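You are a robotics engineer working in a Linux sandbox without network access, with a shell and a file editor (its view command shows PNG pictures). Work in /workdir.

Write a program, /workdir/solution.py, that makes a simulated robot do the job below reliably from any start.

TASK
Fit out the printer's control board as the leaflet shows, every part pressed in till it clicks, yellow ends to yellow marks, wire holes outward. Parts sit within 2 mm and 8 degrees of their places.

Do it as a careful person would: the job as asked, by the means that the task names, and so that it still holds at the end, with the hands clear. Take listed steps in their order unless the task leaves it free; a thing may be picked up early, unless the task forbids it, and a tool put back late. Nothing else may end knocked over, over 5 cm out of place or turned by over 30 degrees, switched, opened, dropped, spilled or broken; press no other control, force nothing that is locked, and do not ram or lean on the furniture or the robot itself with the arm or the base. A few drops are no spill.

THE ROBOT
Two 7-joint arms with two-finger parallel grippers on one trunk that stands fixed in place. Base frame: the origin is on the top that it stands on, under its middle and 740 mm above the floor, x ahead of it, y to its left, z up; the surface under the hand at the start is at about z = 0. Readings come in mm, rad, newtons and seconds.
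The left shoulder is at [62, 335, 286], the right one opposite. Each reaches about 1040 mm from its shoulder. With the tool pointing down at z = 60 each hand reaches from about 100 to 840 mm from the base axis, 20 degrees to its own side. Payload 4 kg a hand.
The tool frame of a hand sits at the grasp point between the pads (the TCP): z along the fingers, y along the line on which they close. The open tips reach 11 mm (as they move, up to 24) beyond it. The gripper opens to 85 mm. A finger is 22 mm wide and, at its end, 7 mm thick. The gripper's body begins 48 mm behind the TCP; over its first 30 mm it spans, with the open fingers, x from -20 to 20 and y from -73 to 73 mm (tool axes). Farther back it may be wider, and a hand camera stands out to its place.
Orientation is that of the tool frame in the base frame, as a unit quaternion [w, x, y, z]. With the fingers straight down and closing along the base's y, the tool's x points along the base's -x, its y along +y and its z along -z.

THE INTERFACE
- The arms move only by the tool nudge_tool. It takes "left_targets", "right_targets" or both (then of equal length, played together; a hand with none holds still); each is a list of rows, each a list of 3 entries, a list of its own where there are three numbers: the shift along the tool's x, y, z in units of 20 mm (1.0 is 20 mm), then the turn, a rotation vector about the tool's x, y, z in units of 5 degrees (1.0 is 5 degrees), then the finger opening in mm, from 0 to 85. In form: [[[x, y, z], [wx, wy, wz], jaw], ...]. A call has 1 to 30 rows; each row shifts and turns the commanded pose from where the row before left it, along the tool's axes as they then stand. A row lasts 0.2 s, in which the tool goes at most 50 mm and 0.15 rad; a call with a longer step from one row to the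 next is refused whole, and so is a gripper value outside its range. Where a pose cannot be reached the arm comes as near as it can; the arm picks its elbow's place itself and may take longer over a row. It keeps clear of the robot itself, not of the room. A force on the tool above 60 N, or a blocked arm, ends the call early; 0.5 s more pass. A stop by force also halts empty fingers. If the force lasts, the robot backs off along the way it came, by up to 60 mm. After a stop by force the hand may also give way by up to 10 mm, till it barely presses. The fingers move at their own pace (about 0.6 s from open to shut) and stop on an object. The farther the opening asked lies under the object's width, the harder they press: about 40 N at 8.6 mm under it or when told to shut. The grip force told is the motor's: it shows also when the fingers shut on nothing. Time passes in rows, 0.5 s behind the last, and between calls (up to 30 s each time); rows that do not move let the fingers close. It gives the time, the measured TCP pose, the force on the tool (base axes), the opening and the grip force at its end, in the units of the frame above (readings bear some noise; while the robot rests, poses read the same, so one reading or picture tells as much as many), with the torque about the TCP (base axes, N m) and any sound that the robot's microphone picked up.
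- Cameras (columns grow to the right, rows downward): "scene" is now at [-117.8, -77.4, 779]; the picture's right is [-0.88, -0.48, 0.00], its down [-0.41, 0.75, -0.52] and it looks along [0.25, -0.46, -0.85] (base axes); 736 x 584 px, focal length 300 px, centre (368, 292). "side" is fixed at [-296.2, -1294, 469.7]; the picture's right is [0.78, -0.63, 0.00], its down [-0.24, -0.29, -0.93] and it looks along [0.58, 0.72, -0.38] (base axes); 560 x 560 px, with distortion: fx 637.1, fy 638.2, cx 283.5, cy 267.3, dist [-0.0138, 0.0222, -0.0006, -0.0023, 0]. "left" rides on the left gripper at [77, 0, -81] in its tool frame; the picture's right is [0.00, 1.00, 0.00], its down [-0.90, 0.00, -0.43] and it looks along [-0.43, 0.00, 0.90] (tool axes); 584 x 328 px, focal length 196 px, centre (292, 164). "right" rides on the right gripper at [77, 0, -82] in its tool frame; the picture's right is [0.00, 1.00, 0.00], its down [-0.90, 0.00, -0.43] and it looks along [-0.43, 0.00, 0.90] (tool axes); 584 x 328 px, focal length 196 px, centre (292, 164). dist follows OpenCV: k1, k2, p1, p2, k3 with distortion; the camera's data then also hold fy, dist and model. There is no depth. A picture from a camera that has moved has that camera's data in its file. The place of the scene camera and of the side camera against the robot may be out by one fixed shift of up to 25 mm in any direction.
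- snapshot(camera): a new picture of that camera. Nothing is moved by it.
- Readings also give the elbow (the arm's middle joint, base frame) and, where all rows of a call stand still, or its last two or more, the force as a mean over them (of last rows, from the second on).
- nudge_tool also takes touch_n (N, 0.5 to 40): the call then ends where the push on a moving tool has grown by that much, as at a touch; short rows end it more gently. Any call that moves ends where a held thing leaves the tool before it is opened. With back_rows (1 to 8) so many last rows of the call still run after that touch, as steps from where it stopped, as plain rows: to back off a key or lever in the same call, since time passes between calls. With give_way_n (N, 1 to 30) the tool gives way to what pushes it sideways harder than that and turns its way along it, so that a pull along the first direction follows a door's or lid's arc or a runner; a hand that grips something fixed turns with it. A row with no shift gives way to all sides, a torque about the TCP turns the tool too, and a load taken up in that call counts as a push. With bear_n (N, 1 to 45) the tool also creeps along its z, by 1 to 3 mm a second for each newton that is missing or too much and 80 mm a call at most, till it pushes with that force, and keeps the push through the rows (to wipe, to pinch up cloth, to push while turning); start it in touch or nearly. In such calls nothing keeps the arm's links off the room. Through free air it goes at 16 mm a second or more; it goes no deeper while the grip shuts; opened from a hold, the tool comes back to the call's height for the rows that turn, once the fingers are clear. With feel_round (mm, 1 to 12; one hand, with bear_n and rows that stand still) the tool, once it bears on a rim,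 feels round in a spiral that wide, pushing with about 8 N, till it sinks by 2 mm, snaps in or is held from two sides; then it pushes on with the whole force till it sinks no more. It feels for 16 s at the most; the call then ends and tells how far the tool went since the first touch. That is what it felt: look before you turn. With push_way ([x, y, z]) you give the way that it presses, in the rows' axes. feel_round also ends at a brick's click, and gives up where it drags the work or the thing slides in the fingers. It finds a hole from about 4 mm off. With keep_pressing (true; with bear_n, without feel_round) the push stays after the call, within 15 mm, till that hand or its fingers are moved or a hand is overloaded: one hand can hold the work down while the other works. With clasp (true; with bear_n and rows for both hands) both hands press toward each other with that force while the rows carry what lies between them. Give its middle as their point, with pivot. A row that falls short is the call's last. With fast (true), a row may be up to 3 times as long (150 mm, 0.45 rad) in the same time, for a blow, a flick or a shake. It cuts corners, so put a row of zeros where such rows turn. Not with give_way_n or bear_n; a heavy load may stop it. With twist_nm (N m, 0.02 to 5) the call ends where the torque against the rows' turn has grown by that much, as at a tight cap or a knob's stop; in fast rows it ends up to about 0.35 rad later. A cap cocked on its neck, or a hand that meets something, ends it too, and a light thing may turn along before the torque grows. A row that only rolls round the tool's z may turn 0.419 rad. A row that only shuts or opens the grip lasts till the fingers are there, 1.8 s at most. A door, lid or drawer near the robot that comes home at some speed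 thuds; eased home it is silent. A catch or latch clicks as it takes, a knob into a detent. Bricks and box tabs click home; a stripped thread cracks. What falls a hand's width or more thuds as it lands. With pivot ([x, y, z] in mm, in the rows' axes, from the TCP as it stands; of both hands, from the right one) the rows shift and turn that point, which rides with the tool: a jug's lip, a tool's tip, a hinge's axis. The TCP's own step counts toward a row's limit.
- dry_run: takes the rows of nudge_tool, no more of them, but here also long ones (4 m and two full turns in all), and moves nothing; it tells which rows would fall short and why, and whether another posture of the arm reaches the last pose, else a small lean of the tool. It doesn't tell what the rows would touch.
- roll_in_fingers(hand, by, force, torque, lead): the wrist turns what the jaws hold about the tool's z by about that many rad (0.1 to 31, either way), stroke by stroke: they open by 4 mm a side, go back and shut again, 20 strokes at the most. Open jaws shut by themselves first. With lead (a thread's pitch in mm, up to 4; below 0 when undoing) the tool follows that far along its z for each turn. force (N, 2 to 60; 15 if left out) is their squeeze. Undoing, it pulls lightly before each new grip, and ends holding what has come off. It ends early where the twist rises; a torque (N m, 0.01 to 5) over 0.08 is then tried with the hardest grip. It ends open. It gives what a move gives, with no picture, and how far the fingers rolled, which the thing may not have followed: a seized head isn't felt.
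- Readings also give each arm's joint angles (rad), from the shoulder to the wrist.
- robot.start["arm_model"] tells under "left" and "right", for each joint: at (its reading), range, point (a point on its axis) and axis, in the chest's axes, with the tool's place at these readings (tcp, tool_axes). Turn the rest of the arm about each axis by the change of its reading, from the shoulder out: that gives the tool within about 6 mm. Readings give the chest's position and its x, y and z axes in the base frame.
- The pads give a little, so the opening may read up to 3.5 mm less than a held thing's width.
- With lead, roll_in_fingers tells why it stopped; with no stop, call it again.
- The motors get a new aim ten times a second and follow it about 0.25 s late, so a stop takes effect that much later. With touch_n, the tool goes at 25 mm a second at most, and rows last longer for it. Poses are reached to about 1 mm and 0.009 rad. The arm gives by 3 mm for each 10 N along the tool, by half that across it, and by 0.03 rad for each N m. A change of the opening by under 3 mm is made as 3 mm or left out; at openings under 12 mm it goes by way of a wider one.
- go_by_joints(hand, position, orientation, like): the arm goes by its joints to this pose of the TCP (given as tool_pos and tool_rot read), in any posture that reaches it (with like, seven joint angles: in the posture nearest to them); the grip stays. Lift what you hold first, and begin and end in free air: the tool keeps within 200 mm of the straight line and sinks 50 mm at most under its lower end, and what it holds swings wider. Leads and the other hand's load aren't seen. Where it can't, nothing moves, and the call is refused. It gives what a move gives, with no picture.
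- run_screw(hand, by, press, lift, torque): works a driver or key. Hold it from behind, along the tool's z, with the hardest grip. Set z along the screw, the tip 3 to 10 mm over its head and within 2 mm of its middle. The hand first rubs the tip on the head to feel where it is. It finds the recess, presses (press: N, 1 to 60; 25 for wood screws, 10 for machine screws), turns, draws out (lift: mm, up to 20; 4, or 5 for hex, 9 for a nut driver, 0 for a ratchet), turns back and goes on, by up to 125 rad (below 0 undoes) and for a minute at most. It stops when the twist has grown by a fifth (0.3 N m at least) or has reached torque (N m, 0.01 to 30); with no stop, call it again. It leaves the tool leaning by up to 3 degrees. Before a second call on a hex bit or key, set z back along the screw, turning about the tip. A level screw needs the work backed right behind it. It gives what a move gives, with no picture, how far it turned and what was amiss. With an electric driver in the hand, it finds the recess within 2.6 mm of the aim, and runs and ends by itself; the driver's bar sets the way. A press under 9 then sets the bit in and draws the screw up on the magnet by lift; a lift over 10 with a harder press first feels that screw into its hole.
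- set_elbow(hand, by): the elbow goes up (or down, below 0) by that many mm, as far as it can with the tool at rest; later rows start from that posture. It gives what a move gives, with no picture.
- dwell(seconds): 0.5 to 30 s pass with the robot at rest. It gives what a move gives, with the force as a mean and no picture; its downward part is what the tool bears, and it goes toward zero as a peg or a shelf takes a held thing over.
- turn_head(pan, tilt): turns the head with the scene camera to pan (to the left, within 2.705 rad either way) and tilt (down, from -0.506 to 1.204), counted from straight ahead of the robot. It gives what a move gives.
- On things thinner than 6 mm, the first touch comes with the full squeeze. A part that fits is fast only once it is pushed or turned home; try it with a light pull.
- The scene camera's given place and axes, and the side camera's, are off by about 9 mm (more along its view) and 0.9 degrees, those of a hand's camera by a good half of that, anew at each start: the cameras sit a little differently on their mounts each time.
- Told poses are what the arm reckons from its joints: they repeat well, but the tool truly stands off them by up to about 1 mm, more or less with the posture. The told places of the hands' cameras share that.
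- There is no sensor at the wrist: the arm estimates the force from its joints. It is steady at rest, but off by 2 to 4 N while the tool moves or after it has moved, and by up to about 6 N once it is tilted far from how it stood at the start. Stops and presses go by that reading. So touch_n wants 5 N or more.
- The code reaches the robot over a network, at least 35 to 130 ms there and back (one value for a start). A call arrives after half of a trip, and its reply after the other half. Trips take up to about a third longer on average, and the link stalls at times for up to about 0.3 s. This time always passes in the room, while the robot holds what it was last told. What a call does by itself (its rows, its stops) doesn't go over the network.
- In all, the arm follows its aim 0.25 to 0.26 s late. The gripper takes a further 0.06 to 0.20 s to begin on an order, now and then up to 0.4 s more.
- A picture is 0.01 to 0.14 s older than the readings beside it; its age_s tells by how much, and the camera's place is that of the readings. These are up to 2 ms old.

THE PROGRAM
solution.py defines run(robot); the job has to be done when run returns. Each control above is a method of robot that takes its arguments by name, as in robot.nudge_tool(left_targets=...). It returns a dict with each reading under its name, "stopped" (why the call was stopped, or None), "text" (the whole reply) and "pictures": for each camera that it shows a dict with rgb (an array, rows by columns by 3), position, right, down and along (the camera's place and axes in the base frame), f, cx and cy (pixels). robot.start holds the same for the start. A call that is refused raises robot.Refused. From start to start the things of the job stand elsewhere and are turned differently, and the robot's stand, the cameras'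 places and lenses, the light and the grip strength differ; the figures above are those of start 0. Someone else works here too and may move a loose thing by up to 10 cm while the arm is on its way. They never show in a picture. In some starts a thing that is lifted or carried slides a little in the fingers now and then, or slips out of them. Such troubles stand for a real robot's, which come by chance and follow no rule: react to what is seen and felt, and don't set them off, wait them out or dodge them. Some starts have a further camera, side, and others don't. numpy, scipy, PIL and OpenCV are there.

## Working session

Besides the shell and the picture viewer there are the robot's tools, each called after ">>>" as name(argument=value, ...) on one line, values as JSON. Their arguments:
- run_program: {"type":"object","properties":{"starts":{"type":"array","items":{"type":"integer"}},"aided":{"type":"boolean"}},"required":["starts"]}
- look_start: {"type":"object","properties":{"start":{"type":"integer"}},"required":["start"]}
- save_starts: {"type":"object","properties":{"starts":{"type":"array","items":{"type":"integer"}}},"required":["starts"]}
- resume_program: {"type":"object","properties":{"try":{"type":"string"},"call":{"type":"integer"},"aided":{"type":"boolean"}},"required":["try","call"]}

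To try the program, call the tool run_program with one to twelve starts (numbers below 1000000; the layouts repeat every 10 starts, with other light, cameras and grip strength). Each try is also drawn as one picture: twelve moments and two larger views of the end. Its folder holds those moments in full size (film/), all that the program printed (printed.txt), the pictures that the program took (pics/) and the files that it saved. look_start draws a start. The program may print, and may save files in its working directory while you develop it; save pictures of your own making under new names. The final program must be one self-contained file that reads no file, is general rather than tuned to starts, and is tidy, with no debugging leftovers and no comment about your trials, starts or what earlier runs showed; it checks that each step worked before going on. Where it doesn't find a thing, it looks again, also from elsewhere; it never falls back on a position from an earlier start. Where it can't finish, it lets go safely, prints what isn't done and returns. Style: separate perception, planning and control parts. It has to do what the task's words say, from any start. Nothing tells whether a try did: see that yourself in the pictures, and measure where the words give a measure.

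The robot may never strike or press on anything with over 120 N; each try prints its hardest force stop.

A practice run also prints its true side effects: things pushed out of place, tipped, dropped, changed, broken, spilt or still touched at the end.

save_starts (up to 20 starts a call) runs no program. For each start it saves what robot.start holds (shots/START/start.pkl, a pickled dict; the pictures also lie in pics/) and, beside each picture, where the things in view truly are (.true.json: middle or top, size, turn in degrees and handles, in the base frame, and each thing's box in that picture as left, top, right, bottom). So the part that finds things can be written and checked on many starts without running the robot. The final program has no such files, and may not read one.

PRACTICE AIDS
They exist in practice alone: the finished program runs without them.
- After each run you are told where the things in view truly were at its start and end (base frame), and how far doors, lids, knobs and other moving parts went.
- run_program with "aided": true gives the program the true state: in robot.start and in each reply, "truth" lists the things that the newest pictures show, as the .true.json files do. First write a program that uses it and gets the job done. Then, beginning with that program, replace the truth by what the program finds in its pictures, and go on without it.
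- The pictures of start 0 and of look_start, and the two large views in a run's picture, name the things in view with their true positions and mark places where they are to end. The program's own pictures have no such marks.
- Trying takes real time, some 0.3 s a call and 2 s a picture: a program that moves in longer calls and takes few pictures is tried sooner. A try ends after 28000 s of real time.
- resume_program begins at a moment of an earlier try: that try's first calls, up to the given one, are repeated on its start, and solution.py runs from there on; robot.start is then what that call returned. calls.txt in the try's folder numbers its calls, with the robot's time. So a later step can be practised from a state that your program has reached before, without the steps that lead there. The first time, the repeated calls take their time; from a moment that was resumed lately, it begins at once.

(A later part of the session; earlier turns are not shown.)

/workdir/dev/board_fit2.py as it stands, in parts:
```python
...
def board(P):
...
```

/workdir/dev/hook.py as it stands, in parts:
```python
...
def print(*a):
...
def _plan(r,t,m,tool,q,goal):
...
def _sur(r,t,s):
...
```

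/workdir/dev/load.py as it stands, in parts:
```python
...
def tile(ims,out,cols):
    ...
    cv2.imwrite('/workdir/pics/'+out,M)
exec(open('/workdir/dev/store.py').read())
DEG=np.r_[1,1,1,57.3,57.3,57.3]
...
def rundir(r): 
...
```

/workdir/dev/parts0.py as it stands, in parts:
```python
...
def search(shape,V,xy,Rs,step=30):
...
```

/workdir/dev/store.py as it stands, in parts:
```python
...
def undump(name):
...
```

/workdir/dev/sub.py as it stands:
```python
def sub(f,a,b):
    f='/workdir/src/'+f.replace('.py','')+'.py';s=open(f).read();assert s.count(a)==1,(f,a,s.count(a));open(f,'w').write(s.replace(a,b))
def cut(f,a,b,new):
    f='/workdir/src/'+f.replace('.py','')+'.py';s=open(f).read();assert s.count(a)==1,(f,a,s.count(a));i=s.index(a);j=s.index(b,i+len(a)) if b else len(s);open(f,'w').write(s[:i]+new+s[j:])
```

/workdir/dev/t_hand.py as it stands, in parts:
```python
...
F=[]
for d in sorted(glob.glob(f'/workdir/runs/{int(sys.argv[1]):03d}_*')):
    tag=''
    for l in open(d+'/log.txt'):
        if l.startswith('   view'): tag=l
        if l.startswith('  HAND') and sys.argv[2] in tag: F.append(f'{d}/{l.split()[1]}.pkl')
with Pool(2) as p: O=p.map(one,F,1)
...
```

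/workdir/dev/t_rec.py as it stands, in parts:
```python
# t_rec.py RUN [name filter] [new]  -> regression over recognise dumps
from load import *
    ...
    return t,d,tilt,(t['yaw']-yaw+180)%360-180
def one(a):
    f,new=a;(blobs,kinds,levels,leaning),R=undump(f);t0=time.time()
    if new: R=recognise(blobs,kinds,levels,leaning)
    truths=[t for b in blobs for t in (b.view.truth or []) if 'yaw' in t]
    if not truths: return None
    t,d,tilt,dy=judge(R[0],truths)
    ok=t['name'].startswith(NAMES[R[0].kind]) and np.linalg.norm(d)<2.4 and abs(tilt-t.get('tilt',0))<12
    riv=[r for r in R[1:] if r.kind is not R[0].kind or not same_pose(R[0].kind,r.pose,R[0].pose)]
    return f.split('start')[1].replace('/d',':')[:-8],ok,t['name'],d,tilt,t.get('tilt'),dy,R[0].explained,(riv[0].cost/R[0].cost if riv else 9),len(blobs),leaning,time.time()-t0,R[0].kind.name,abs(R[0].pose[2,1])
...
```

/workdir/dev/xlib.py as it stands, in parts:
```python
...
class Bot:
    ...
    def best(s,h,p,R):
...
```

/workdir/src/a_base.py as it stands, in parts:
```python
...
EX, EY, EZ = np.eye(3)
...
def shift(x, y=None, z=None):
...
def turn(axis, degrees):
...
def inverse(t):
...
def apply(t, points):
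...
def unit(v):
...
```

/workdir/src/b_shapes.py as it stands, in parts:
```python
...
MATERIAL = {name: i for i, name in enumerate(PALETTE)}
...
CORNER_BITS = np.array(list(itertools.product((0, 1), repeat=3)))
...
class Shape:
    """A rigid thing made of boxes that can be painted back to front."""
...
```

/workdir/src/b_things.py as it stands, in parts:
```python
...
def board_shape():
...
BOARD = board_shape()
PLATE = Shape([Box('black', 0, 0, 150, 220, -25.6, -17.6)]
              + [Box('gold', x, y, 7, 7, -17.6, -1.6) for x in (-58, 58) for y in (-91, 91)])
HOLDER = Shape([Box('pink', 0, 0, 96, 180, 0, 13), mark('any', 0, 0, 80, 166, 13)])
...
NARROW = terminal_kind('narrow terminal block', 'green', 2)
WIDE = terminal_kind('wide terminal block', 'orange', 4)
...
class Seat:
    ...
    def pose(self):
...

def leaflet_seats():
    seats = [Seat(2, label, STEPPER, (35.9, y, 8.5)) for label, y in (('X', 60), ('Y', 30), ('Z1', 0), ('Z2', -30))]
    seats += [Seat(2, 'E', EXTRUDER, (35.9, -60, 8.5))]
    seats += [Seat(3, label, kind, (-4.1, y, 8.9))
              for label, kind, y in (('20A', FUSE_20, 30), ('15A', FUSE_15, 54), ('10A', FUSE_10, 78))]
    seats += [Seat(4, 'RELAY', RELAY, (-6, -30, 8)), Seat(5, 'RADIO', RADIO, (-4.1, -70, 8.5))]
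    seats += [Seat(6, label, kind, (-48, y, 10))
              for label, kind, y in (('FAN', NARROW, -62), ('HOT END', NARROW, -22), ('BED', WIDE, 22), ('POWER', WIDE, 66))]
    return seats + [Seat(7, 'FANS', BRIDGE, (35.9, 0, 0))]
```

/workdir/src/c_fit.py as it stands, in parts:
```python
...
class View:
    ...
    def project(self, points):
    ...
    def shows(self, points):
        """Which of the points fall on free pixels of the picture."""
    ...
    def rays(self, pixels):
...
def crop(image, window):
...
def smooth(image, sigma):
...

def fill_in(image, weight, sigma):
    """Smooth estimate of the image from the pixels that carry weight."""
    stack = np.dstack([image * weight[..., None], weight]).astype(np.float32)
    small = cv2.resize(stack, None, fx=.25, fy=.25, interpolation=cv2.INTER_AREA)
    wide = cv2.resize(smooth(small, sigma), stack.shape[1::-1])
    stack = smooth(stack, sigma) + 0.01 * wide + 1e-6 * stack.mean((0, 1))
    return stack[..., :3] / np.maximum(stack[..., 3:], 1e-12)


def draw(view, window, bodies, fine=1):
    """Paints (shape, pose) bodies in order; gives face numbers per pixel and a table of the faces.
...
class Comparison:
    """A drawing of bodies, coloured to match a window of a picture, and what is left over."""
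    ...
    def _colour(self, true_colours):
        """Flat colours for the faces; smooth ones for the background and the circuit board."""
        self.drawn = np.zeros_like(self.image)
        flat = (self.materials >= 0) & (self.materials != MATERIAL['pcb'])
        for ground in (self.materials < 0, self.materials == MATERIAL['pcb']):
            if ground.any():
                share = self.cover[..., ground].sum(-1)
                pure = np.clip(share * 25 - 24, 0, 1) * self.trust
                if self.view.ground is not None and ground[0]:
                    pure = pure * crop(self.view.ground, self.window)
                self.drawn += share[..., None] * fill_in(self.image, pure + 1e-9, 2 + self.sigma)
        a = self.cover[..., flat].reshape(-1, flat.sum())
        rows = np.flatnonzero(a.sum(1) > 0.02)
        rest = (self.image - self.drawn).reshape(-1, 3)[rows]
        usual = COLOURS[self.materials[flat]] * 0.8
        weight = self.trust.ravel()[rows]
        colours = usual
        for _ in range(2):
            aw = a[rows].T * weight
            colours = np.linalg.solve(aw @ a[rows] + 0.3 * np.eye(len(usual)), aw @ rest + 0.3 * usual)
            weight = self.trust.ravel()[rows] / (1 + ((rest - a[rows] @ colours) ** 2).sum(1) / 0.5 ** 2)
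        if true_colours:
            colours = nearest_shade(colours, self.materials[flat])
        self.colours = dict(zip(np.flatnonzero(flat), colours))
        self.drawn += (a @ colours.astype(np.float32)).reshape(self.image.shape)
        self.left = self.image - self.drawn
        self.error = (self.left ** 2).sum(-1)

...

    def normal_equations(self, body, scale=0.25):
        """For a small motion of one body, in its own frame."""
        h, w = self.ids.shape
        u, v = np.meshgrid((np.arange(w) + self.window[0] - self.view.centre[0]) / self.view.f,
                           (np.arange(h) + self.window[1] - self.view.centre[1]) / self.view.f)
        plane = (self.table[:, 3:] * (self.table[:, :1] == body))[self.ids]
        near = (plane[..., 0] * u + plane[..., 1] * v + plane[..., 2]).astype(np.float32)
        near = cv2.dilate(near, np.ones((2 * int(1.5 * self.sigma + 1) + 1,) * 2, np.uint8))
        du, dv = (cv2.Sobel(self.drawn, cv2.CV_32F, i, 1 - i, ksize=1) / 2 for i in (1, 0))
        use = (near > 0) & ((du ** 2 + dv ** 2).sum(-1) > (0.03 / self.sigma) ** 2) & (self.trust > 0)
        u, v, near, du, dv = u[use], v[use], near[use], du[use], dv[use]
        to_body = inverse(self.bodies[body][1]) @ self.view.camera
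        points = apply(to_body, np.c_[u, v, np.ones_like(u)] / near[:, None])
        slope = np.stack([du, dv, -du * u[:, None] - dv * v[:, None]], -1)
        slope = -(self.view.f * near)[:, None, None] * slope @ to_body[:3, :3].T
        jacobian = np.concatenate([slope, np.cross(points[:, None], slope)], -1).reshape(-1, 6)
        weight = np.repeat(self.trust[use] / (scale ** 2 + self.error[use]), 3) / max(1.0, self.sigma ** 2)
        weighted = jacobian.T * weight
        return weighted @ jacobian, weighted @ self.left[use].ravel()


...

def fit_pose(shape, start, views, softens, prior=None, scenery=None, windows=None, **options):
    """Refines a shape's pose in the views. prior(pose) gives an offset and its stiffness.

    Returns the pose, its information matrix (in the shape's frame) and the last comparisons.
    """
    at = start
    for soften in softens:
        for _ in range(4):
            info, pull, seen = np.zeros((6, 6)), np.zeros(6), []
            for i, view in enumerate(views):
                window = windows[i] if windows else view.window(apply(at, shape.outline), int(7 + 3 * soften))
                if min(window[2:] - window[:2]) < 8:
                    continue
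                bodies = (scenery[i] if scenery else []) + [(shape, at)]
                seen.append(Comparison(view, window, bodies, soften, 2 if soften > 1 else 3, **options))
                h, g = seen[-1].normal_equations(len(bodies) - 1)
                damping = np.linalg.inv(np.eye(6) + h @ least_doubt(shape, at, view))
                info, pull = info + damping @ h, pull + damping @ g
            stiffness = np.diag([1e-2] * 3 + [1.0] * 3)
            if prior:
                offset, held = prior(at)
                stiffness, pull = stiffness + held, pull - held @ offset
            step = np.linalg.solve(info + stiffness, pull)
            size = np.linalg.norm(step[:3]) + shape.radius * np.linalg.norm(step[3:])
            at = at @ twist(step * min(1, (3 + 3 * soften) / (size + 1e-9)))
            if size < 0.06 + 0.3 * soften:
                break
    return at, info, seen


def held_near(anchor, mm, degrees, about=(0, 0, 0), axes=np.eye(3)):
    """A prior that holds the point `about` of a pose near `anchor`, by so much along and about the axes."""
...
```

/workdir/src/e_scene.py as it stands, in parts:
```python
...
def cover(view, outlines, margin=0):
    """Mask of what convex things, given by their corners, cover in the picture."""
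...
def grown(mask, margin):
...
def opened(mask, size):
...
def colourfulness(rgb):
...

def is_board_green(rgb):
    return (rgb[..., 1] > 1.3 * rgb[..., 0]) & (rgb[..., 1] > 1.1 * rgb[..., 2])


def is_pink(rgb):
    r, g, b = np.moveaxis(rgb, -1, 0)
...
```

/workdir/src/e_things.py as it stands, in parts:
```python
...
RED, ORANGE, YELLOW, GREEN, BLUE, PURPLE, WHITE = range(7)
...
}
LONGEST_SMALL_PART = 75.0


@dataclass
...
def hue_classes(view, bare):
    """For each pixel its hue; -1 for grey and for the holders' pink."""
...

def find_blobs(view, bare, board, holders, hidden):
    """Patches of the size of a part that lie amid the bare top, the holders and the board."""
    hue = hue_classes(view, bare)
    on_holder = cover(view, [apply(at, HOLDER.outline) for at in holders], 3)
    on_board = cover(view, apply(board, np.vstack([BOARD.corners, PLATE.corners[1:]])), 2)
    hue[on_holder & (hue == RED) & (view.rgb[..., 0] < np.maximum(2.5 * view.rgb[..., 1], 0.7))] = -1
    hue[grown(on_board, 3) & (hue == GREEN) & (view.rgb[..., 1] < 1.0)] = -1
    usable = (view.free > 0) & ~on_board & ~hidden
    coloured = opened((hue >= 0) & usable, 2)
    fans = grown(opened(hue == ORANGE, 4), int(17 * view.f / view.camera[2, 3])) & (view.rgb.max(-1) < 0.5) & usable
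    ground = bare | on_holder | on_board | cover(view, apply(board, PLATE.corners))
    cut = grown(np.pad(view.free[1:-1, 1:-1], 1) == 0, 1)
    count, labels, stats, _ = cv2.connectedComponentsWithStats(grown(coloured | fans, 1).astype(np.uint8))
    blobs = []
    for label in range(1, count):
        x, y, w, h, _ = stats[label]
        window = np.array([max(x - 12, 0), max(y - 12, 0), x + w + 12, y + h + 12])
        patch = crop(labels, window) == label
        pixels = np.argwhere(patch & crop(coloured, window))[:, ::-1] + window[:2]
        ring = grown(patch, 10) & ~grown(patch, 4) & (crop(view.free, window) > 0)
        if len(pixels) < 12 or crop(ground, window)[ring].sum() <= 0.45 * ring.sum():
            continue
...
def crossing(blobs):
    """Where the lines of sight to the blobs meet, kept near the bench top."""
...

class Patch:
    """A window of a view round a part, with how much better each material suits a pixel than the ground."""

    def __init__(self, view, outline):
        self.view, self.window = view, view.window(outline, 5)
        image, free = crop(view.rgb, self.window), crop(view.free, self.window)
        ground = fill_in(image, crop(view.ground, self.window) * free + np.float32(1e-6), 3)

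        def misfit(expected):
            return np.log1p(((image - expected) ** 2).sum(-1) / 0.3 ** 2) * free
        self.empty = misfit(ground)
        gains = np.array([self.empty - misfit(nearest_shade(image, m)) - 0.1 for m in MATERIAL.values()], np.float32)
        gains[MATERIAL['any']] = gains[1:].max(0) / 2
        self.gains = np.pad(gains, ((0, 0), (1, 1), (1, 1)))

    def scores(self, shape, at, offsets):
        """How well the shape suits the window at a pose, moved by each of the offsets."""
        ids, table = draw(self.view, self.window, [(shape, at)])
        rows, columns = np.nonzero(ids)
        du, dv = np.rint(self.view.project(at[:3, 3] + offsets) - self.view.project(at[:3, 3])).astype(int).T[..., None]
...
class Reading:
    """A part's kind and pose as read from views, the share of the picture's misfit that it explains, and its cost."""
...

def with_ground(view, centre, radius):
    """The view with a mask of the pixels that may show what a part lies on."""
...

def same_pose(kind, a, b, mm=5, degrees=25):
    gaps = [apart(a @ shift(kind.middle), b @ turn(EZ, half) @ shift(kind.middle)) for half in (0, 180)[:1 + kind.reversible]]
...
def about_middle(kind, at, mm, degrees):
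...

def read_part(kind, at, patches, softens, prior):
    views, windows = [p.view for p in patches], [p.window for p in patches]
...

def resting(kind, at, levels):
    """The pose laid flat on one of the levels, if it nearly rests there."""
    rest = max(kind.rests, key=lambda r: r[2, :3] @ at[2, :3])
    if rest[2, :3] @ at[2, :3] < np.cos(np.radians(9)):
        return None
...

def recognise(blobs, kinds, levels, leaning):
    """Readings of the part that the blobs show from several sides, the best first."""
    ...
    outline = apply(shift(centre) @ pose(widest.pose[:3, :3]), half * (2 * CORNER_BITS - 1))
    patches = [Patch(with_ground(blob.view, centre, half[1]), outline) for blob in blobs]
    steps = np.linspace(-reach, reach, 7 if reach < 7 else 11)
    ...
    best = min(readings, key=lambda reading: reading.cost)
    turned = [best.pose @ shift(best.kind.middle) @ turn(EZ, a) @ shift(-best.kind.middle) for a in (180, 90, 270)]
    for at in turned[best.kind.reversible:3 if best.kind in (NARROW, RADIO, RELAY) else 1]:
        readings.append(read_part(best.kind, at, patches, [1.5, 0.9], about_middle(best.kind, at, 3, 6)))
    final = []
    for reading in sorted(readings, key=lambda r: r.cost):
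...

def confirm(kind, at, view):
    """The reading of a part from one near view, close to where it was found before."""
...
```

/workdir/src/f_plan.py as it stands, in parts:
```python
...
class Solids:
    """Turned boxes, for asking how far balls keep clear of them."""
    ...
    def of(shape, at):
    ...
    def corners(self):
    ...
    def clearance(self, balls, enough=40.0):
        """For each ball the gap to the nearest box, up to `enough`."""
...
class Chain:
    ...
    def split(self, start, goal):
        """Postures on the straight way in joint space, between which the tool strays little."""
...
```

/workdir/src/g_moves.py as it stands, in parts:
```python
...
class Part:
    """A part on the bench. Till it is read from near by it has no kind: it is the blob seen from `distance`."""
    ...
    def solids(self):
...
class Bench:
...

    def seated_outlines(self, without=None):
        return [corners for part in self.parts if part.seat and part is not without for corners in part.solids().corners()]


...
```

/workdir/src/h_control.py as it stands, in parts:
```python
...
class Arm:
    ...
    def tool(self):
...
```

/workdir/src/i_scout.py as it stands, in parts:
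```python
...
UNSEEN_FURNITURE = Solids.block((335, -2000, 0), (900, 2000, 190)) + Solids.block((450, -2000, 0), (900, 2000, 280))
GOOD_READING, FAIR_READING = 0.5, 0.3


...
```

View /workdir/pics/m.png

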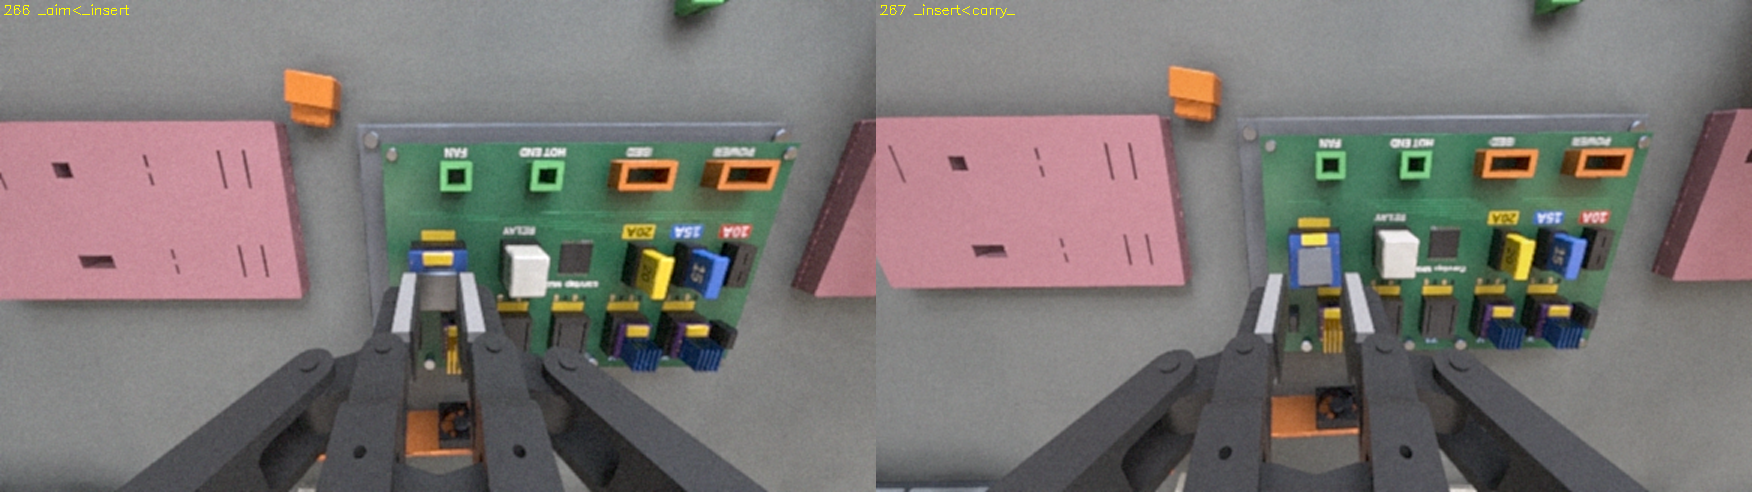

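```bash
cd /workdir && python3 - <<'E'
import sys;sys.path.insert(0,'/workdir/dev')
from sub import *
# --- things
sub('b_things','''def leaflet_seats():''','''@functools.lru_cache(maxsize=8)
def board_with(seats):
    """The board's shape with the parts of these seats in them."""
    return Shape(BOARD.boxes + [replace(box, x=box.x + x, y=box.y + y, z0=box.z0 + z, z1=box.z1 + z, group=box.group + seat.label)
                                for seat in seats for x, y, z in [seat.place] for box in seat.kind.body.boxes])


def leaflet_seats():''')
# --- fit
sub('c_fit','''                if self.view.ground is not None and ground[0]:
                    pure = pure * crop(self.view.ground, self.window)
''','''                if self.view.ground is not None:
                    pure = pure * (crop(self.view.ground, self.window) if ground[0] else is_board_green(self.image))
''')
cut('c_fit','''    def normal_equations(''','''        near = cv2.dilate(near''','''    def rays(self):
        h, w = self.ids.shape
        return np.meshgrid((np.arange(w) + self.window[0] - self.view.centre[0]) / self.view.f,
                           (np.arange(h) + self.window[1] - self.view.centre[1]) / self.view.f)

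    def nearness(self, body):
        """The inverse depth of one body's pixels; zero elsewhere."""
        u, v = self.rays()
        plane = (self.table[:, 3:] * (self.table[:, :1] == body))[self.ids]
        return (plane[..., 0] * u + plane[..., 1] * v + plane[..., 2]).astype(np.float32)

    def normal_equations(self, body, scale=0.25):
        """For a small motion of one body, in its own frame."""
        (u, v), near = self.rays(), self.nearness(body)
''')
sub('c_fit','''def fill_in(''','''def is_board_green(rgb):
    return (rgb[..., 1] > 1.3 * rgb[..., 0]) & (rgb[..., 1] > 1.1 * rgb[..., 2])


def fill_in(''')
sub('e_scene','''def is_board_green(rgb):
    return (rgb[..., 1] > 1.3 * rgb[..., 0]) & (rgb[..., 1] > 1.1 * rgb[..., 2])


''','')
sub('c_fit','''def fit_pose(shape, start, views, softens, prior=None, scenery=None, windows=None, **options):''','''def fit_pose(shape, start, views, softens, prior, scenery=(), windows=None, **options):''')
sub('c_fit','''bodies = (scenery[i] if scenery else []) + [(shape, at)]''','''bodies = [*scenery, (shape, at)]''')
sub('c_fit','''            stiffness = np.diag([1e-2] * 3 + [1.0] * 3)
            if prior:
                offset, held = prior(at)
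                stiffness, pull = stiffness + held, pull - held @ offset
            step = np.linalg.solve(info + stiffness, pull)
''','''            offset, held = prior(at)
            step = np.linalg.solve(info + held + np.diag([1e-2] * 3 + [1.0] * 3), pull - held @ offset)
''')
# --- blobs
cut('e_things','def find_blobs(','''    coloured = opened(''','''def foreign_hues(view, hue, shape, board):
    """Mask of the pixels whose hue nothing has that belongs to the board there."""
    ids, table = draw(view, np.r_[0, 0, view.rgb.shape[1::-1]], [(PLATE, board), (shape, board)])
    materials, margin = table[ids, 2], int(2 * view.f / np.linalg.norm((view.camera - board)[:3, 3]) + 1.5)
    foreign = np.zeros(hue.shape, bool)
    for own, names in HUE_MATERIALS.items():
        foreign |= (hue == own) & ~grown(np.isin(materials, [MATERIAL[name] for name in names.split()]), margin)
    return opened(foreign, 3)


def find_blobs(view, bare, holders, shape, board, strays):
    """Patches of the size of a part that lie amid the bare top and the holders; with `strays` also on the board."""
    hue = hue_classes(view, bare)
    on_holder = cover(view, [apply(at, HOLDER.outline) for at in holders], 3)
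    on_board = cover(view, apply(board, np.vstack([shape.corners, PLATE.corners[1:]])), 3)
    hue[on_holder & (hue == RED) & (view.rgb[..., 0] < np.maximum(2.5 * view.rgb[..., 1], 0.7))] = -1
    hue[grown(on_board, 3) & (hue == GREEN) & (view.rgb[..., 1] < 1.0)] = -1
    usable = (view.free > 0) & (~on_board | (strays and foreign_hues(view, hue, shape, board)))
''')
sub('e_things','''LONGEST_SMALL_PART = 75.0''','''HUE_MATERIALS = {RED: 'red orange', ORANGE: 'orange gold yellow pins', YELLOW: 'yellow gold pins', GREEN: 'green',
                 BLUE: 'blue navy purple metal', PURPLE: 'purple', WHITE: 'white metal gold any'}
LONGEST_SMALL_PART = 75.0''')
cut('e_things','class Patch:','''        def misfit(expected)''','''class Patch:
    """A window of a view round a part, with how much better each material suits a pixel than what lies behind.

    The scenery is a list of (shape, pose); where it stands in front of the part, pixels are left out.
    """

    def __init__(self, view, outline, scenery=()):
        view = with_ground(view, outline)
        self.view, self.window, self.scenery = view, view.window(outline, 5), scenery
        image, free = crop(view.rgb, self.window), crop(view.free, self.window)
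        if scenery:
            behind = Comparison(view, self.window, scenery, true_colours=True)
            depth = apply(inverse(view.camera), outline.mean(0))[2]
            free[grown(behind.nearness(len(scenery) - 1) > 1 / (depth - 13), 1)] = 0
            ground = behind.drawn
        else:
            ground = fill_in(image, crop(view.ground, self.window) * free + np.float32(1e-6), 3)

''')
cut('e_things','def with_ground(','def same_pose','''def with_ground(view, outline):
    """A copy of the view with a mask of the pixels that may show what lies behind a part."""
    soft = smooth(view.rgb, 0.6)
    pink = (soft[..., 0] > soft[..., 2]) & (soft[..., 2] > soft[..., 1]) & (soft[..., 0] < 2.5 * soft[..., 1])
    usual = np.median(crop(soft, view.window(outline, 16)).mean(-1))
    odd = ((colourfulness(soft) > 0.27) & ~pink) | (soft.min(-1) > 1.35 * max(usual, 0.75))
    margin = int(3 * view.f / np.linalg.norm(view.camera[:3, 3] - outline.mean(0)) + view.blur)
    return replace(view, ground=np.float32(~grown(opened(odd, 2), margin)), free=view.free.copy())


def box_round(shape, at, margin):
    return apply(at, shape.outline + margin * (2 * CORNER_BITS - 1))


''')
cut('e_things','def read_part(','def resting','''def read_part(kind, at, patches, softens, prior, shape=None):
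    views, windows, scenery = [p.view for p in patches], [p.window for p in patches], patches[0].scenery
    at, _, seen = fit_pose(shape or kind.shape, at, views, softens, prior, scenery, windows, true_colours=True)
    cost = sum(c.cost() + (p.empty * (1 - c.trust)).sum() * 0.3 for c, p in zip(seen, patches))
    own = [grown(c.nearness(len(scenery)) > 0, 1) * c.trust for c in seen]
    left = sum((np.log1p(c.error / 0.3 ** 2) * weight).sum() for c, weight in zip(seen, own))
    before = sum((p.empty * weight).sum() for p, weight in zip(patches, own))
    return Reading(kind, at, 1 - (left + 5) / (before + 5), cost)


''')
sub('e_things','''def recognise(blobs, kinds, levels, leaning):''','''def look_alikes(kind, at, levels, leaning):
    """The other poses in which the part's body would fill about the same box."""
    centre, size = kind.body.outline.mean(0), np.ptp(kind.body.outline, axis=0)
    poses = [at]
    for rot in Rotation.create_group('O').as_matrix():
        other = at @ shift(centre) @ pose(rot) @ shift(-centre)
        other = other if leaning else resting(kind, other, levels, 16)
        if other is not None and np.abs(np.abs(rot) @ size - size).max() < 5 and not any(same_pose(kind, other, p, 9) for p in poses):
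            poses.append(other)
    return poses[1:]


def recognise(blobs, kinds, levels, leaning, scenery):''')
sub('e_things','''def resting(kind, at, levels):''','''def resting(kind, at, levels, degrees=9):''')
sub('e_things','np.cos(np.radians(9))','np.cos(np.radians(degrees))')
sub('e_things','[Patch(with_ground(blob.view, centre, half[1]), outline) for blob in blobs]','[Patch(blob.view, outline, scenery) for blob in blobs]')
cut('e_things','''    turned = [best.pose @''','''    final = []''','''    for at in look_alikes(best.kind, best.pose, levels, leaning):
        readings.append(read_part(best.kind, at, patches, [1.5, 0.9], about_middle(best.kind, at, 3, 6)))
''')
cut('e_things','def confirm(',None,'''def confirm(kind, at, view, scenery):
    """The reading of a part from one near view, close to where it was found before and at the same height."""
    patch = Patch(view, box_round(kind.shape, at, 3), scenery)
    reading = read_part(kind, at, [patch], [1.5, 0.6, 0], about_middle(kind, at, (1, 1, 0.7), (0.2, 0.2, 1.5)))
    return replace(reading, pose=shift(0, 0, at[2, 3] - reading.pose[2, 3]) @ reading.pose)


def without(view, outlines, margin):
    """The view with what these convex things cover left out."""
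    return replace(view, free=view.free * ~cover(view, outlines, margin))


def locate_board(shape, board, view, place):
    """The board's pose as one near view shows it, fitted round one place on it."""
    window = view.window(apply(board, place + (70, 70, 10) * (2 * CORNER_BITS - 1)), 0)
    prior = held_near(board, (1.5, 1.5, 0.8), (0.15, 0.15, 0.4), place)
    return fit_pose(shape, board, [view], [1.8, 0.6, 0], prior, windows=[window], true_colours=True)[0]


def trued_up(view, shape, board, place):
    """The view with its camera moved so that the board shows just where it is known to be."""
    return replace(view, camera=board @ inverse(locate_board(shape, board, view, place)) @ view.camera)


def read_in_hand(kind, handle, held, view):
    """The reading of a held part over bare ground, in the tool frame. It may have slid and turned between the pads."""
    at, axes = view.tool @ held, view.tool[:3, :3]
    pivot = apply(at, handle.middle)
    patch = Patch(view, box_round(kind.shape, at, 7))

    def read(start, mm, degrees):
        prior = held_near(start, (mm, 0.4, mm), (0.7, degrees, 0.7), handle.middle, axes)
        return read_part(kind, start, [patch], [1.3, 0.6, 0], prior)
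    slides = np.arange(-9, 9.1, 0.5)[:, None] * unit(np.cross(axes[:, 1], pivot - view.camera[:3, 3]))
    rough = []
    for degrees in range(-40, 41, 8):
        turned = shift(pivot) @ turn(axes[:, 1], degrees) @ shift(-pivot) @ at
        scores = patch.scores(kind.shape, turned, slides)
        rough.append((scores.max(), shift(slides[scores.argmax()]) @ turned))
    kept = read(at, 0.7, 1.5)
    slid = min((read(start, 2, 6) for start in (at, max(rough, key=lambda guess: guess[0])[1])), key=lambda r: r.cost)
    has_slid = slid.cost < 0.8 * kept.cost and slid.explained > GOOD_READING and not same_pose(kind, slid.pose, at, 1.2, 90)
    reading = slid if has_slid else kept
    return replace(reading, pose=inverse(view.tool) @ reading.pose)


def read_in_seat(kind, goal, views, scenery):
    """Readings of a part that should sit in its seat: as it should, and as it may stand instead."""
    patches = [Patch(view, box_round(kind.body, goal, 5), scenery) for view in views]

    def read(at, mm, degrees):
        return read_part(kind, at, patches, [1.5, 0.6, 0], about_middle(kind, at, mm, degrees), kind.body)
    others = [read(goal @ shift(0, 0, up), 2, 10) for up in (0, 4)]
    return read(goal, 0.3, 1), others + [read(goal @ turn(EZ, 180), 0.3, 1)] * (not kind.reversible)
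''')
sub('e_things','LONGEST_SMALL_PART = 75.0\n','LONGEST_SMALL_PART = 75.0\nGOOD_READING, FAIR_READING = 0.5, 0.3\n')
sub('i_scout','GOOD_READING, FAIR_READING = 0.5, 0.3\n','')
sub('g_moves','''    def seated_outlines(self, without=None):
        return [corners for part in self.parts if part.seat and part is not without for corners in part.solids().corners()]
''','''    def board_shape(self, without=None):
        return board_with(tuple(part.seat for part in self.parts if part.seat and part is not without))

    def beside_board(self, point, distance):
        return bool(Solids.of(PLATE, self.board).clearance(np.r_[point[:2], 0, 0], 999)[()] < distance)

    def scenery(self, part):
        """What has to be drawn behind a part that lies on the board or close to it."""
        return [(PLATE, self.board), (self.board_shape(part), self.board)] * self.beside_board(part.centre, 30)
''')
E
cd dev; python3 - <<'E'
s=open('t_rec.py').read()
s=s.replace("f,new=a;(blobs,kinds,levels,leaning),R=undump(f);t0=time.time()","f,new=a;A,R=undump(f);blobs,kinds,levels,leaning=A[:4];t0=time.time()")
s=s.replace("if new: R=recognise(blobs,kinds,levels,leaning)","if new: R=recognise(blobs,kinds,levels,leaning,A[4] if len(A)>4 else scen(f,crossing(blobs)))")
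s=s.replace("def one(a):","""def scen(f,c):
    d=os.path.dirname(f);P=sorted(p for p in glob.glob(d+'/d*_plan.pkl')+glob.glob(d+'/d*_sur.pkl') if p<f);b=undump(P[-1])[0]
    return b.scenery(Part(shift(c)))
def one(a):""")
open('t_rec.py','w').write(s)
E
time ALL=1 python3 t_rec.py 17 'narrow|plug-in' new > /tmp/o.txt; grep -c . /tmp/o.txt; awk '/BAD/ || /riv (0|1\.0[0-7])/ || /time/' /tmp/o.txt | grep -v '^16:' | cut -c1-120
```

```text
137
10:198 ok  plug-in  relay [ 0.4 -0.5 -0.1] tilt 0/0 dy 0 expl 0.56 riv 1.07 n3 lean
10:200 ok  plug-in  relay [ 0.2 -0.3 -0.2] tilt 0/0 dy -180 expl 0.64 riv 1.07 n5 lean
10:219 ok  narrow t narro [-0.3  0.8 -0.4] tilt 90/90 dy 18 expl 0.80 riv 1.04 n3 
10:220 ok  narrow t narro [-0.3  0.7 -0.2] tilt 90/90 dy 20 expl 0.81 riv 1.07 n5 
10:230 ok  narrow t narro [ 0.2  0.3 -0.1] tilt 90/90 dy 141 expl 0.81 riv 1.03 n3 
10:231 ok  narrow t narro [-0.1  0.2 -0.1] tilt 90/90 dy 122 expl 0.81 riv 1.05 n5 
11:050 ok  narrow t narro [ 0.4  0.8 -0.1] tilt 90/90 dy 28 expl 0.85 riv 1.02 n3 
11:051 ok  narrow t narro [ 0.4  0.8 -0.1] tilt 90/90 dy 29 expl 0.86 riv 1.04 n5 
11:201 ok  plug-in  relay [-0.5  0.4  0.1] tilt 90/90 dy 111 expl 0.82 riv 1.06 n5 
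11:221 ok  narrow t narro [-0.1 -0.3  0.2] tilt 90/90 dy 110 expl 0.84 riv 1.06 n3 
12:132 ok  plug-in  relay [0.4 1.2 0.1] tilt 90/90 dy 20 expl 0.70 riv 1.03 n3 
12:136 ok  plug-in  relay [0.6 0.8 0. ] tilt 90/90 dy 11 expl 0.72 riv 1.04 n3 
12:219 ok  narrow t narro [ 1.  -0.9 -0.3] tilt 90/90 dy 175 expl 0.74 riv 1.02 n3 
12:220 ok  narrow t narro [ 0.8 -0.7 -0.5] tilt 90/90 dy -162 expl 0.73 riv 1.05 n5 
13:079 ok  plug-in  relay [-0.2  0.3  0.3] tilt 90/90 dy -2 expl 0.72 riv 1.05 n2 
13:219 ok  plug-in  relay [0.2 0.2 0.2] tilt 90/90 dy -20 expl 0.73 riv 1.06 n3 
13:249 ok  plug-in  relay [ 0.3 -0.5  0.2] tilt 90/90 dy -52 expl 0.78 riv 1.06 n5 
13:252 ok  plug-in  relay [0.6 0.4 0.3] tilt 90/90 dy 85 expl 0.34 riv 1.03 n3 
13:253 ok  plug-in  relay [0.6 0.4 0.3] tilt 90/90 dy -95 expl 0.34 riv 1.03 n3 lean
13:254 ok  plug-in  relay [0.4 0.1 0.2] tilt 90/90 dy 44 expl 0.42 riv 1.03 n5 
13:255 ok  plug-in  relay [0.4 0.1 0.2] tilt 90/90 dy -129 expl 0.42 riv 1.03 n5 lean
13:256 ok  plug-in  relay [ 0.8 -0.   0.3] tilt 90/90 dy 11 expl 0.36 riv 1.02 n3 
13:257 ok  plug-in  relay [ 0.9 -0.   0.3] tilt 90/90 dy 6 expl 0.36 riv 1.02 n3 lean
13:258 ok  plug-in  relay [ 0.6 -0.   0.2] tilt 90/90 dy -8 expl 0.44 riv 1.03 n4 
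13:259 ok  plug-in  relay [ 0.6 -0.   0.2] tilt 90/90 dy 168 expl 0.44 riv 1.03 n4 lean
13:263 ok  plug-in  relay [ 0.3 -0.4  0.2] tilt 90/90 dy -78 expl 0.79 riv 1.07 n5 
13:284 ok  narrow t narro [-0.2 -0.3  0. ] tilt 90/90 dy -32 expl 0.69 riv 1.01 n3 
13:285 ok  narrow t narro [-0.5 -0.4 -0.1] tilt 90/90 dy -3 expl 0.61 riv 1.02 n5 
13:301 ok  narrow t narro [ 0.5 -0.1 -0. ] tilt 90/90 dy -88 expl 0.77 riv 1.01 n3 
13:302 ok  narrow t narro [0.5 0.  0.1] tilt 90/90 dy -81 expl 0.74 riv 1.02 n5 
14:029 ok  narrow t narro [ 0.2 -0.4  0.2] tilt 90/90 dy -168 expl 0.82 riv 1.03 n4 
14:155 ok  plug-in  relay [ 1.4 -0.5  0.3] tilt 90/90 dy -31 expl 0.77 riv 1.07 n3 
14:196 ok  plug-in  relay [-0.3 -0.7  0.1] tilt 180/180 dy 179 expl 0.62 riv 1.07 n3 
14:210 ok  plug-in  relay [0.4 0.  0.4] tilt 90/90 dy 48 expl 0.75 riv 1.04 n3 
14:245 ok  narrow t narro [ 0.8 -0.2  0.3] tilt 90/90 dy 27 expl 0.78 riv 1.04 n3 
14:246 ok  narrow t narro [0.6 0.1 0.4] tilt 90/90 dy 24 expl 0.74 riv 1.04 n5 
15:251 ok  narrow t narro [ 0.5  0.1 -0.1] tilt 90/90 dy 130 expl 0.75 riv 1.00 n3 
15:252 ok  narrow t narro [ 0.2 -0.1  0.1] tilt 90/90 dy 120 expl 0.72 riv 1.01 n5 
15:253 ok  narrow t narro [ 0.2 -0.1  0.1] tilt 90/90 dy 120 expl 0.72 riv 1.01 n5 
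15:257 ok  narrow t narro [ 0.1 -0.5  0.3] tilt 90/90 dy 98 expl 0.80 riv 1.02 n3 lean
15:258 ok  narrow t narro [ 0.1 -0.4  0.3] tilt 90/90 dy 107 expl 0.80 riv 1.03 n5 lean
15:268 ok  narrow t narro [ 0.8 -0.8 -0.1] tilt 90/90 dy 100 expl 0.82 riv 1.03 n3 lean
15:269 ok  narrow t narro [ 0.2 -0.4  0.3] tilt 90/90 dy 117 expl 0.81 riv 1.03 n5 lean
15:275 ok  narrow t narro [ 0.2 -0.3  0.1] tilt 90/90 dy 124 expl 0.81 riv 1.04 n3 lean
15:276 ok  narrow t narro [ 0.  -0.5  0.3] tilt 90/90 dy 138 expl 0.78 riv 1.03 n5 lean
15:282 ok  narrow t narro [ 0.2 -0.7  0.2] tilt 90/90 dy 117 expl 0.77 riv 1.04 n3 lean
15:283 ok  narrow t narro [ 0.2 -0.5  0.5] tilt 90/90 dy 125 expl 0.79 riv 1.03 n5 lean
15:314 ok  narrow t narro [ 0.2 -0.5  0.4] tilt 90/90 dy 146 expl 0.80 riv 1.04 n3 lean
15:315 ok  narrow t narro [ 0.2 -0.6  0.3] tilt 90/90 dy 124 expl 0.81 riv 1.04 n5 lean
15:321 ok  narrow t narro [-0.4 -0.8  0.1] tilt 90/90 dy 115 expl 0.74 riv 1.02 n3 lean
15:322 ok  narrow t narro [-0.3 -0.5  0.2] tilt 90/90 dy 134 expl 0.79 riv 1.02 n5 lean
15:328 ok  narrow t narro [ 0.1 -0.2 -0.1] tilt 90/90 dy 108 expl 0.82 riv 1.05 n3 lean
15:329 ok  narrow t narro [ 0.1 -0.2  0. ] tilt 90/90 dy 120 expl 0.81 riv 1.05 n5 lean
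15:335 ok  narrow t narro [ 0.5 -0.4 -0.2] tilt 90/90 dy 102 expl 0.78 riv 1.03 n3 lean
15:336 ok  narrow t narro [ 0.  -0.3  0.2] tilt 90/90 dy 118 expl 0.80 riv 1.03 n5 lean
15:342 ok  narrow t narro [ 0.1 -0.5  0.4] tilt 90/90 dy 98 expl 0.81 riv 1.00 n3 lean
15:343 ok  narrow t narro [ 0.2 -0.6  0.4] tilt 90/90 dy 94 expl 0.82 riv 1.03 n5 lean
15:350 ok  narrow t narro [-0.  -0.7  0.1] tilt 90/90 dy 121 expl 0.83 riv 1.04 n3 lean
15:351 ok  narrow t narro [-0.2 -0.4  0.4] tilt 90/90 dy 129 expl 0.83 riv 1.03 n5 lean
17:016 ok  narrow t narro [ 0.4 -2.1  0.1] tilt 90/90 dy -111 expl 0.42 riv 1.02 n3 
17:017 ok  narrow t narro [ 0.4 -2.1  0.1] tilt 90/90 dy -111 expl 0.42 riv 1.02 n3 lean
17:189 ok  narrow t narro [1.9 0.5 0.3] tilt 90/90 dy 108 expl 0.53 riv 1.00 n3 
17:190 ok  narrow t narro [0.3 0.1 0.7] tilt 90/90 dy -65 expl 0.60 riv 1.00 n5 
18:071 ok  narrow t narro [-0.5  0.3 -0.3] tilt 90/90 dy 30 expl 0.84 riv 1.01 n3 
18:204 ok  narrow t narro [ 0.5  0.4 -0.1] tilt 90/90 dy 10 expl 0.87 riv 1.00 n2 
18:205 ok  narrow t narro [ 0.5  0.2 -0.2] tilt 90/90 dy -18 expl 0.84 riv 1.00 n4 
19:030 ok  narrow t narro [ 0.2 -1.4 -0.2] tilt 90/90 dy -176 expl 0.79 riv 1.00 n3 
19:031 ok  narrow t narro [ 0.2 -1.   0. ] tilt 90/90 dy -170 expl 0.78 riv 1.00 n5 
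19:226 ok  narrow t narro [-1.4 -0.5  0.1] tilt 90/90 dy 81 expl 0.85 riv 1.06 n3 
19:227 ok  narrow t narro [-1.2 -0.5  0.1] tilt 90/90 dy 76 expl 0.85 riv 1.06 n5 
19:237 ok  narrow t narro [0.1 0.5 0.1] tilt 90/90 dy -69 expl 0.87 riv 1.02 n3 
19:238 ok  narrow t narro [-0.2  0.5  0.1] tilt 90/90 dy -35 expl 0.85 riv 1.03 n5 
127 of 136 time 3.849677439998178
real	4m26.383s
user	8m36.672s
sys	0m2.994s
```

```bash
cd /workdir/dev; cat > rv.py <<'E'
# rv.py 17.19:31,... -> per view: image | best | rival
from load import *
import sys
from t_rec import scen
rows=[];r=None
for s in sys.argv[1].split(','):
    if ':' in s: r,s=s.split(':')
    f=glob.glob(f"{rundir(r)}/d{int(s):03d}_*.pkl")[0];A,R=undump(f);blobs,kinds,levels,leaning=A[:4];sc=A[4] if len(A)>4 else scen(f,crossing(blobs))
    if not os.environ.get('OLD'): R=recognise(blobs,kinds,levels,leaning,sc)
    print(r,s,[(x.kind.name[:6],round(x.cost),x.pose[2,:3].round(1).tolist()) for x in R]);row=[]
    S=int(os.environ.get('S',110))
    for b in blobs[:5]:
        p=Patch(b.view,box_round(R[0].kind.shape,R[0].pose,1),sc);cs=[Comparison(p.view,p.window,[*sc,(x.kind.shape,x.pose)],true_colours=True) for x in R[:2]]
        ims=[cs[0].image]+[c.drawn for c in cs];h,w=ims[0].shape[:2];k=S/max(h,w)
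        t=np.zeros((S,3*S+6,3),'u1')
        for i,im in enumerate(ims):
            im=cv2.resize((np.clip(im/2.0,0,1)**.65*255).astype('u1')[...,::-1],None,fx=k,fy=k,interpolation=cv2.INTER_CUBIC)[:S,:S];t[:im.shape[0],i*S:i*S+im.shape[1]]=im
        row.append(t)
    rows+=row+[np.zeros_like(t)]*(5-len(row))
tile(rows,'m.png',5)
E
python3 rv.py 17.19:31,238,17.17:190,17.18:205,17.13:285,302,17.15:252,17.11:51
```

```text
17.19 31 [('narrow', 2913, [0.0, -1.0, 0.0]), ('narrow', 2917, [-0.0, 1.0, 0.0]), ('narrow', 3318, [1.0, -0.0, -0.0])]
17.19 238 [('narrow', 2384, [0.0, -1.0, -0.0]), ('narrow', 2455, [-0.0, 1.0, -0.0]), ('narrow', 3337, [1.0, -0.0, -0.0])]
17.17 190 [('narrow', 8568, [0.0, -1.0, -0.0]), ('narrow', 8599, [-0.0, 1.0, -0.0]), ('narrow', 9513, [1.0, -0.0, -0.0])]
17.18 205 [('narrow', 1738, [0.0, -1.0, -0.0]), ('narrow', 1739, [0.0, 1.0, -0.0]), ('narrow', 1876, [1.0, -0.0, -0.0])]
17.13 285 [('narrow', 8721, [0.0, -1.0, -0.0]), ('narrow', 8854, [0.0, 1.0, -0.0]), ('narrow', 9733, [1.0, -0.0, -0.0])]
17.13 302 [('narrow', 10525, [0.0, -1.0, -0.0]), ('narrow', 10711, [-0.0, 1.0, -0.0]), ('narrow', 11363, [1.0, -0.0, -0.0])]
17.15 252 [('narrow', 3301, [-0.0, -1.0, 0.0]), ('narrow', 3328, [0.0, 1.0, 0.0]), ('narrow', 3824, [1.0, 0.0, 0.0])]
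17.11 51 [('narrow', 2933, [-0.0, -1.0, -0.0]), ('narrow', 3056, [0.0, 1.0, -0.0]), ('narrow', 3344, [1.0, 0.0, -0.0])]
```

View /workdir/pics/m.png

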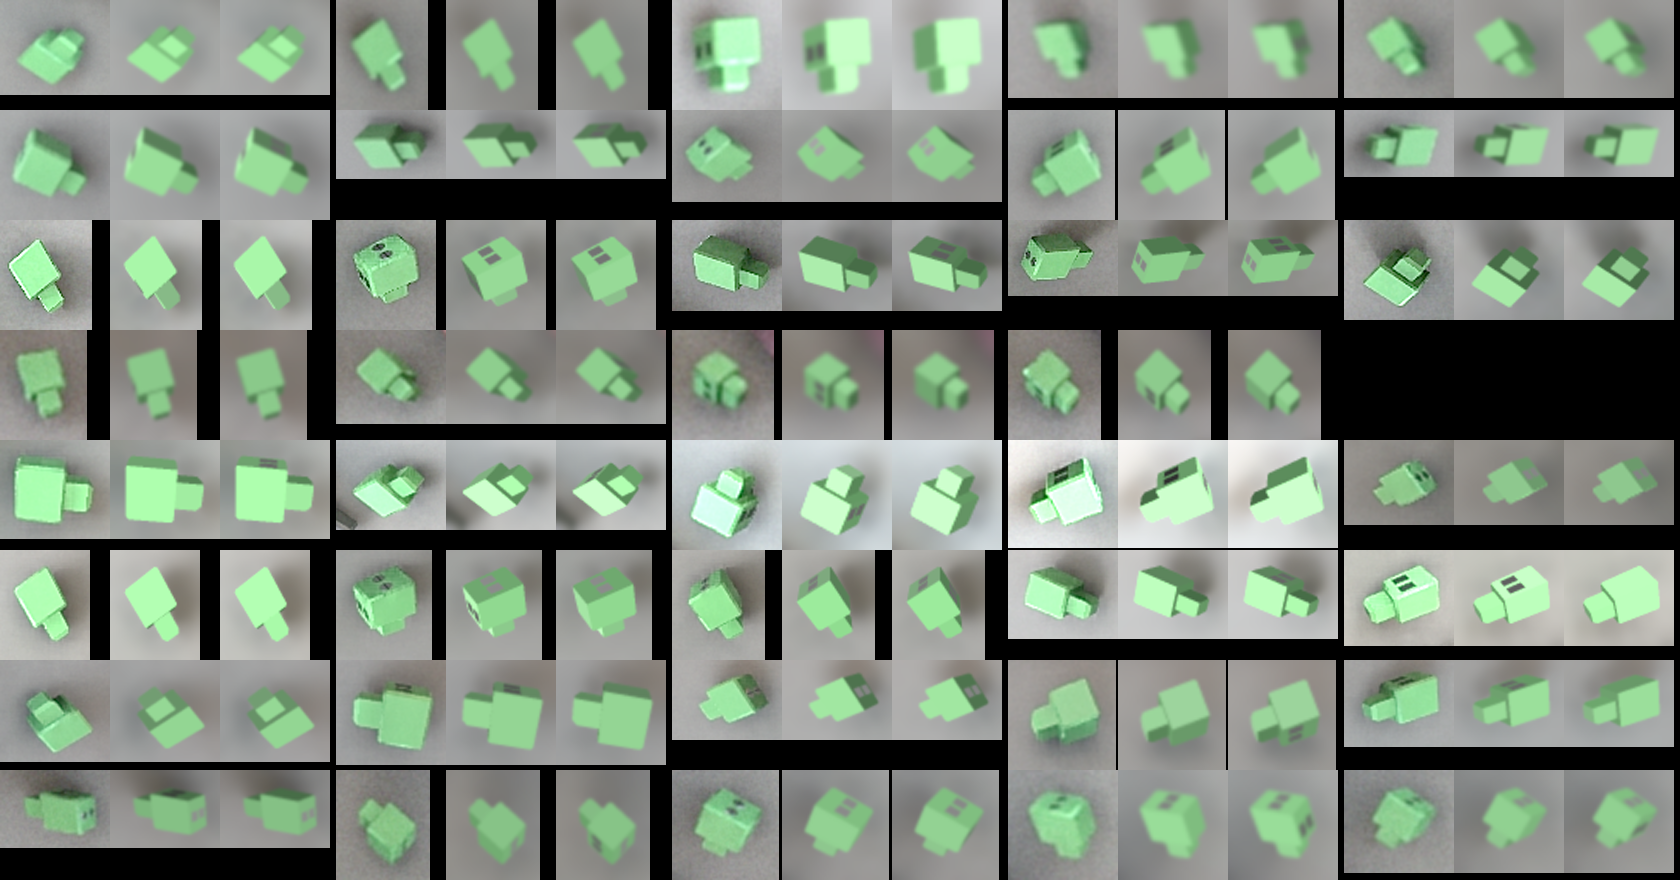

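```bash
cd /workdir && python3 - <<'E'
import sys;sys.path.insert(0,'/workdir/dev')
from sub import *
sub('e_things','''def confirm(kind,''','''def hole_evidence(kind, at, view):
    """Up to 1 where a view shows a terminal block's wire holes, or its plain back, as the pose has them; down to -1 if not."""
    sight = unit(apply(inverse(at), view.camera[:3, 3]) - kind.middle)
    if abs(sight[0]) < 0.25:
        return 0.0
    at = fit_pose(kind.shape, at, [view], [1.2, 0.5], about_middle(kind, at, 1.5, 1.5))[0]
    points = np.array([[(np.sign(sight[0]) * 6.8, box.y + dy, z) for box in kind.shape.boxes if box.material == 'hole'
                        for dy in (-0.7, 0, 0.7) for z in zs] for zs in ((4.3, 5.3, 6.3), (10.3, 11, 11.7))])
    points = apply(at, points)
    if not view.shows(points.reshape(-1, 3)).all():
        return 0.0
    holes, plain = cv2.remap(view.rgb.max(-1), view.project(points).astype(np.float32), None, cv2.INTER_LINEAR).mean(1)
    weight = np.clip((abs(sight[0]) - 0.2) / 0.4, 0, 1) * np.clip(plain / 0.3 - 0.5, 0, 1)
    global DBG; DBG = sight[0], holes / plain, plain
    return float(np.sign(sight[0]) * np.clip((holes / plain - 0.82) / 0.14, -1, 1) * weight)


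def confirm(kind,''')
E
cat > dev/t_hole.py <<'E'
from load import *
import sys,re
from multiprocessing import Pool
def one(f):
    A,R=undump(f);r=R[0];o=[];E=0
    if r.kind not in(NARROW,WIDE) or r.explained<.4 or len(A[0])<3: return None
    for b in A[0]:
        hole_evidence.__globals__['DBG']=None;e=hole_evidence(r.kind,r.pose,b.view);d=hole_evidence.__globals__['DBG'];E+=e
        if d: o.append((*d,e))
    return f.split('start')[1].replace('/d',':')[:-8],r.kind.name[:4],r.pose[2,:3],E,o
F=[]
for d in sorted(glob.glob(f'/workdir/runs/{int(sys.argv[1]):03d}_*')):
    for l in open(d+'/log.txt'):
        if l.startswith('  REC') and re.search('narrow|wide',l.split('TRUE')[-1]) and 'start16' not in d: F.append(f'{d}/{l.split()[1]}.pkl')
with Pool(2) as p: O=[o for o in p.map(one,F,1) if o]
for o in O:
    if o[3]<.8 or min(x[3] for x in o[4])<-.1: print(o[0],o[1],o[2].round(1),round(o[3],1),' '.join('(%.2f %.2f %.1f)'%x[:3] for x in o[4]))
A=np.array([x for o in O for x in o[4] if o[3]>.5]);print(len(O))
for lo,hi in((-1,-.6),(-.6,-.4),(-.4,-.25),(.25,.4),(.4,.6),(.6,1)):
    m=(A[:,0]>lo)&(A[:,0]<hi);print(lo,hi,m.sum(),np.percentile(A[m,1],[0,5,50,95,100]))
E
cd dev; python3 t_hole.py 17
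```

```text
10:230 narr [-0. -1.  0.] 0.7 (-0.48 0.44 0.7)
11:050 narr [-0. -1. -0.] 0.7 (-0.31 0.67 0.5) (0.37 1.01 1.1)
12:219 narr [-0. -1.  0.] 0.4 (0.36 0.98 0.9)
13:284 narr [ 0. -1. -0.] 0.5 (0.26 1.09 1.0) (-0.33 0.49 0.9)
13:301 narr [ 0. -1.  0.] 0.1 (0.26 1.09 0.7)
15:251 narr [-0. -1.  0.] 0.2 (-0.26 0.65 0.8)
15:314 narr [-0. -1.  0.] 0.4 (-0.37 0.41 0.7)
17:190 narr [-0.  1. -0.] -1.7 (-0.65 0.96 0.7) (-0.47 1.02 0.5)
81
-1 -0.6 4 [0.23 0.23 0.26 0.27 0.27]
-0.6 -0.4 24 [0.13 0.13 0.39 0.64 0.65]
-0.4 -0.25 19 [0.41 0.43 0.61 0.73 0.87]
0.25 0.4 20 [0.88 0.92 0.99 1.1  1.13]
0.4 0.6 35 [0.88 0.89 1.01 1.05 1.11]
0.6 1 105 [0.95 0.97 1.   1.02 1.1 ]
```

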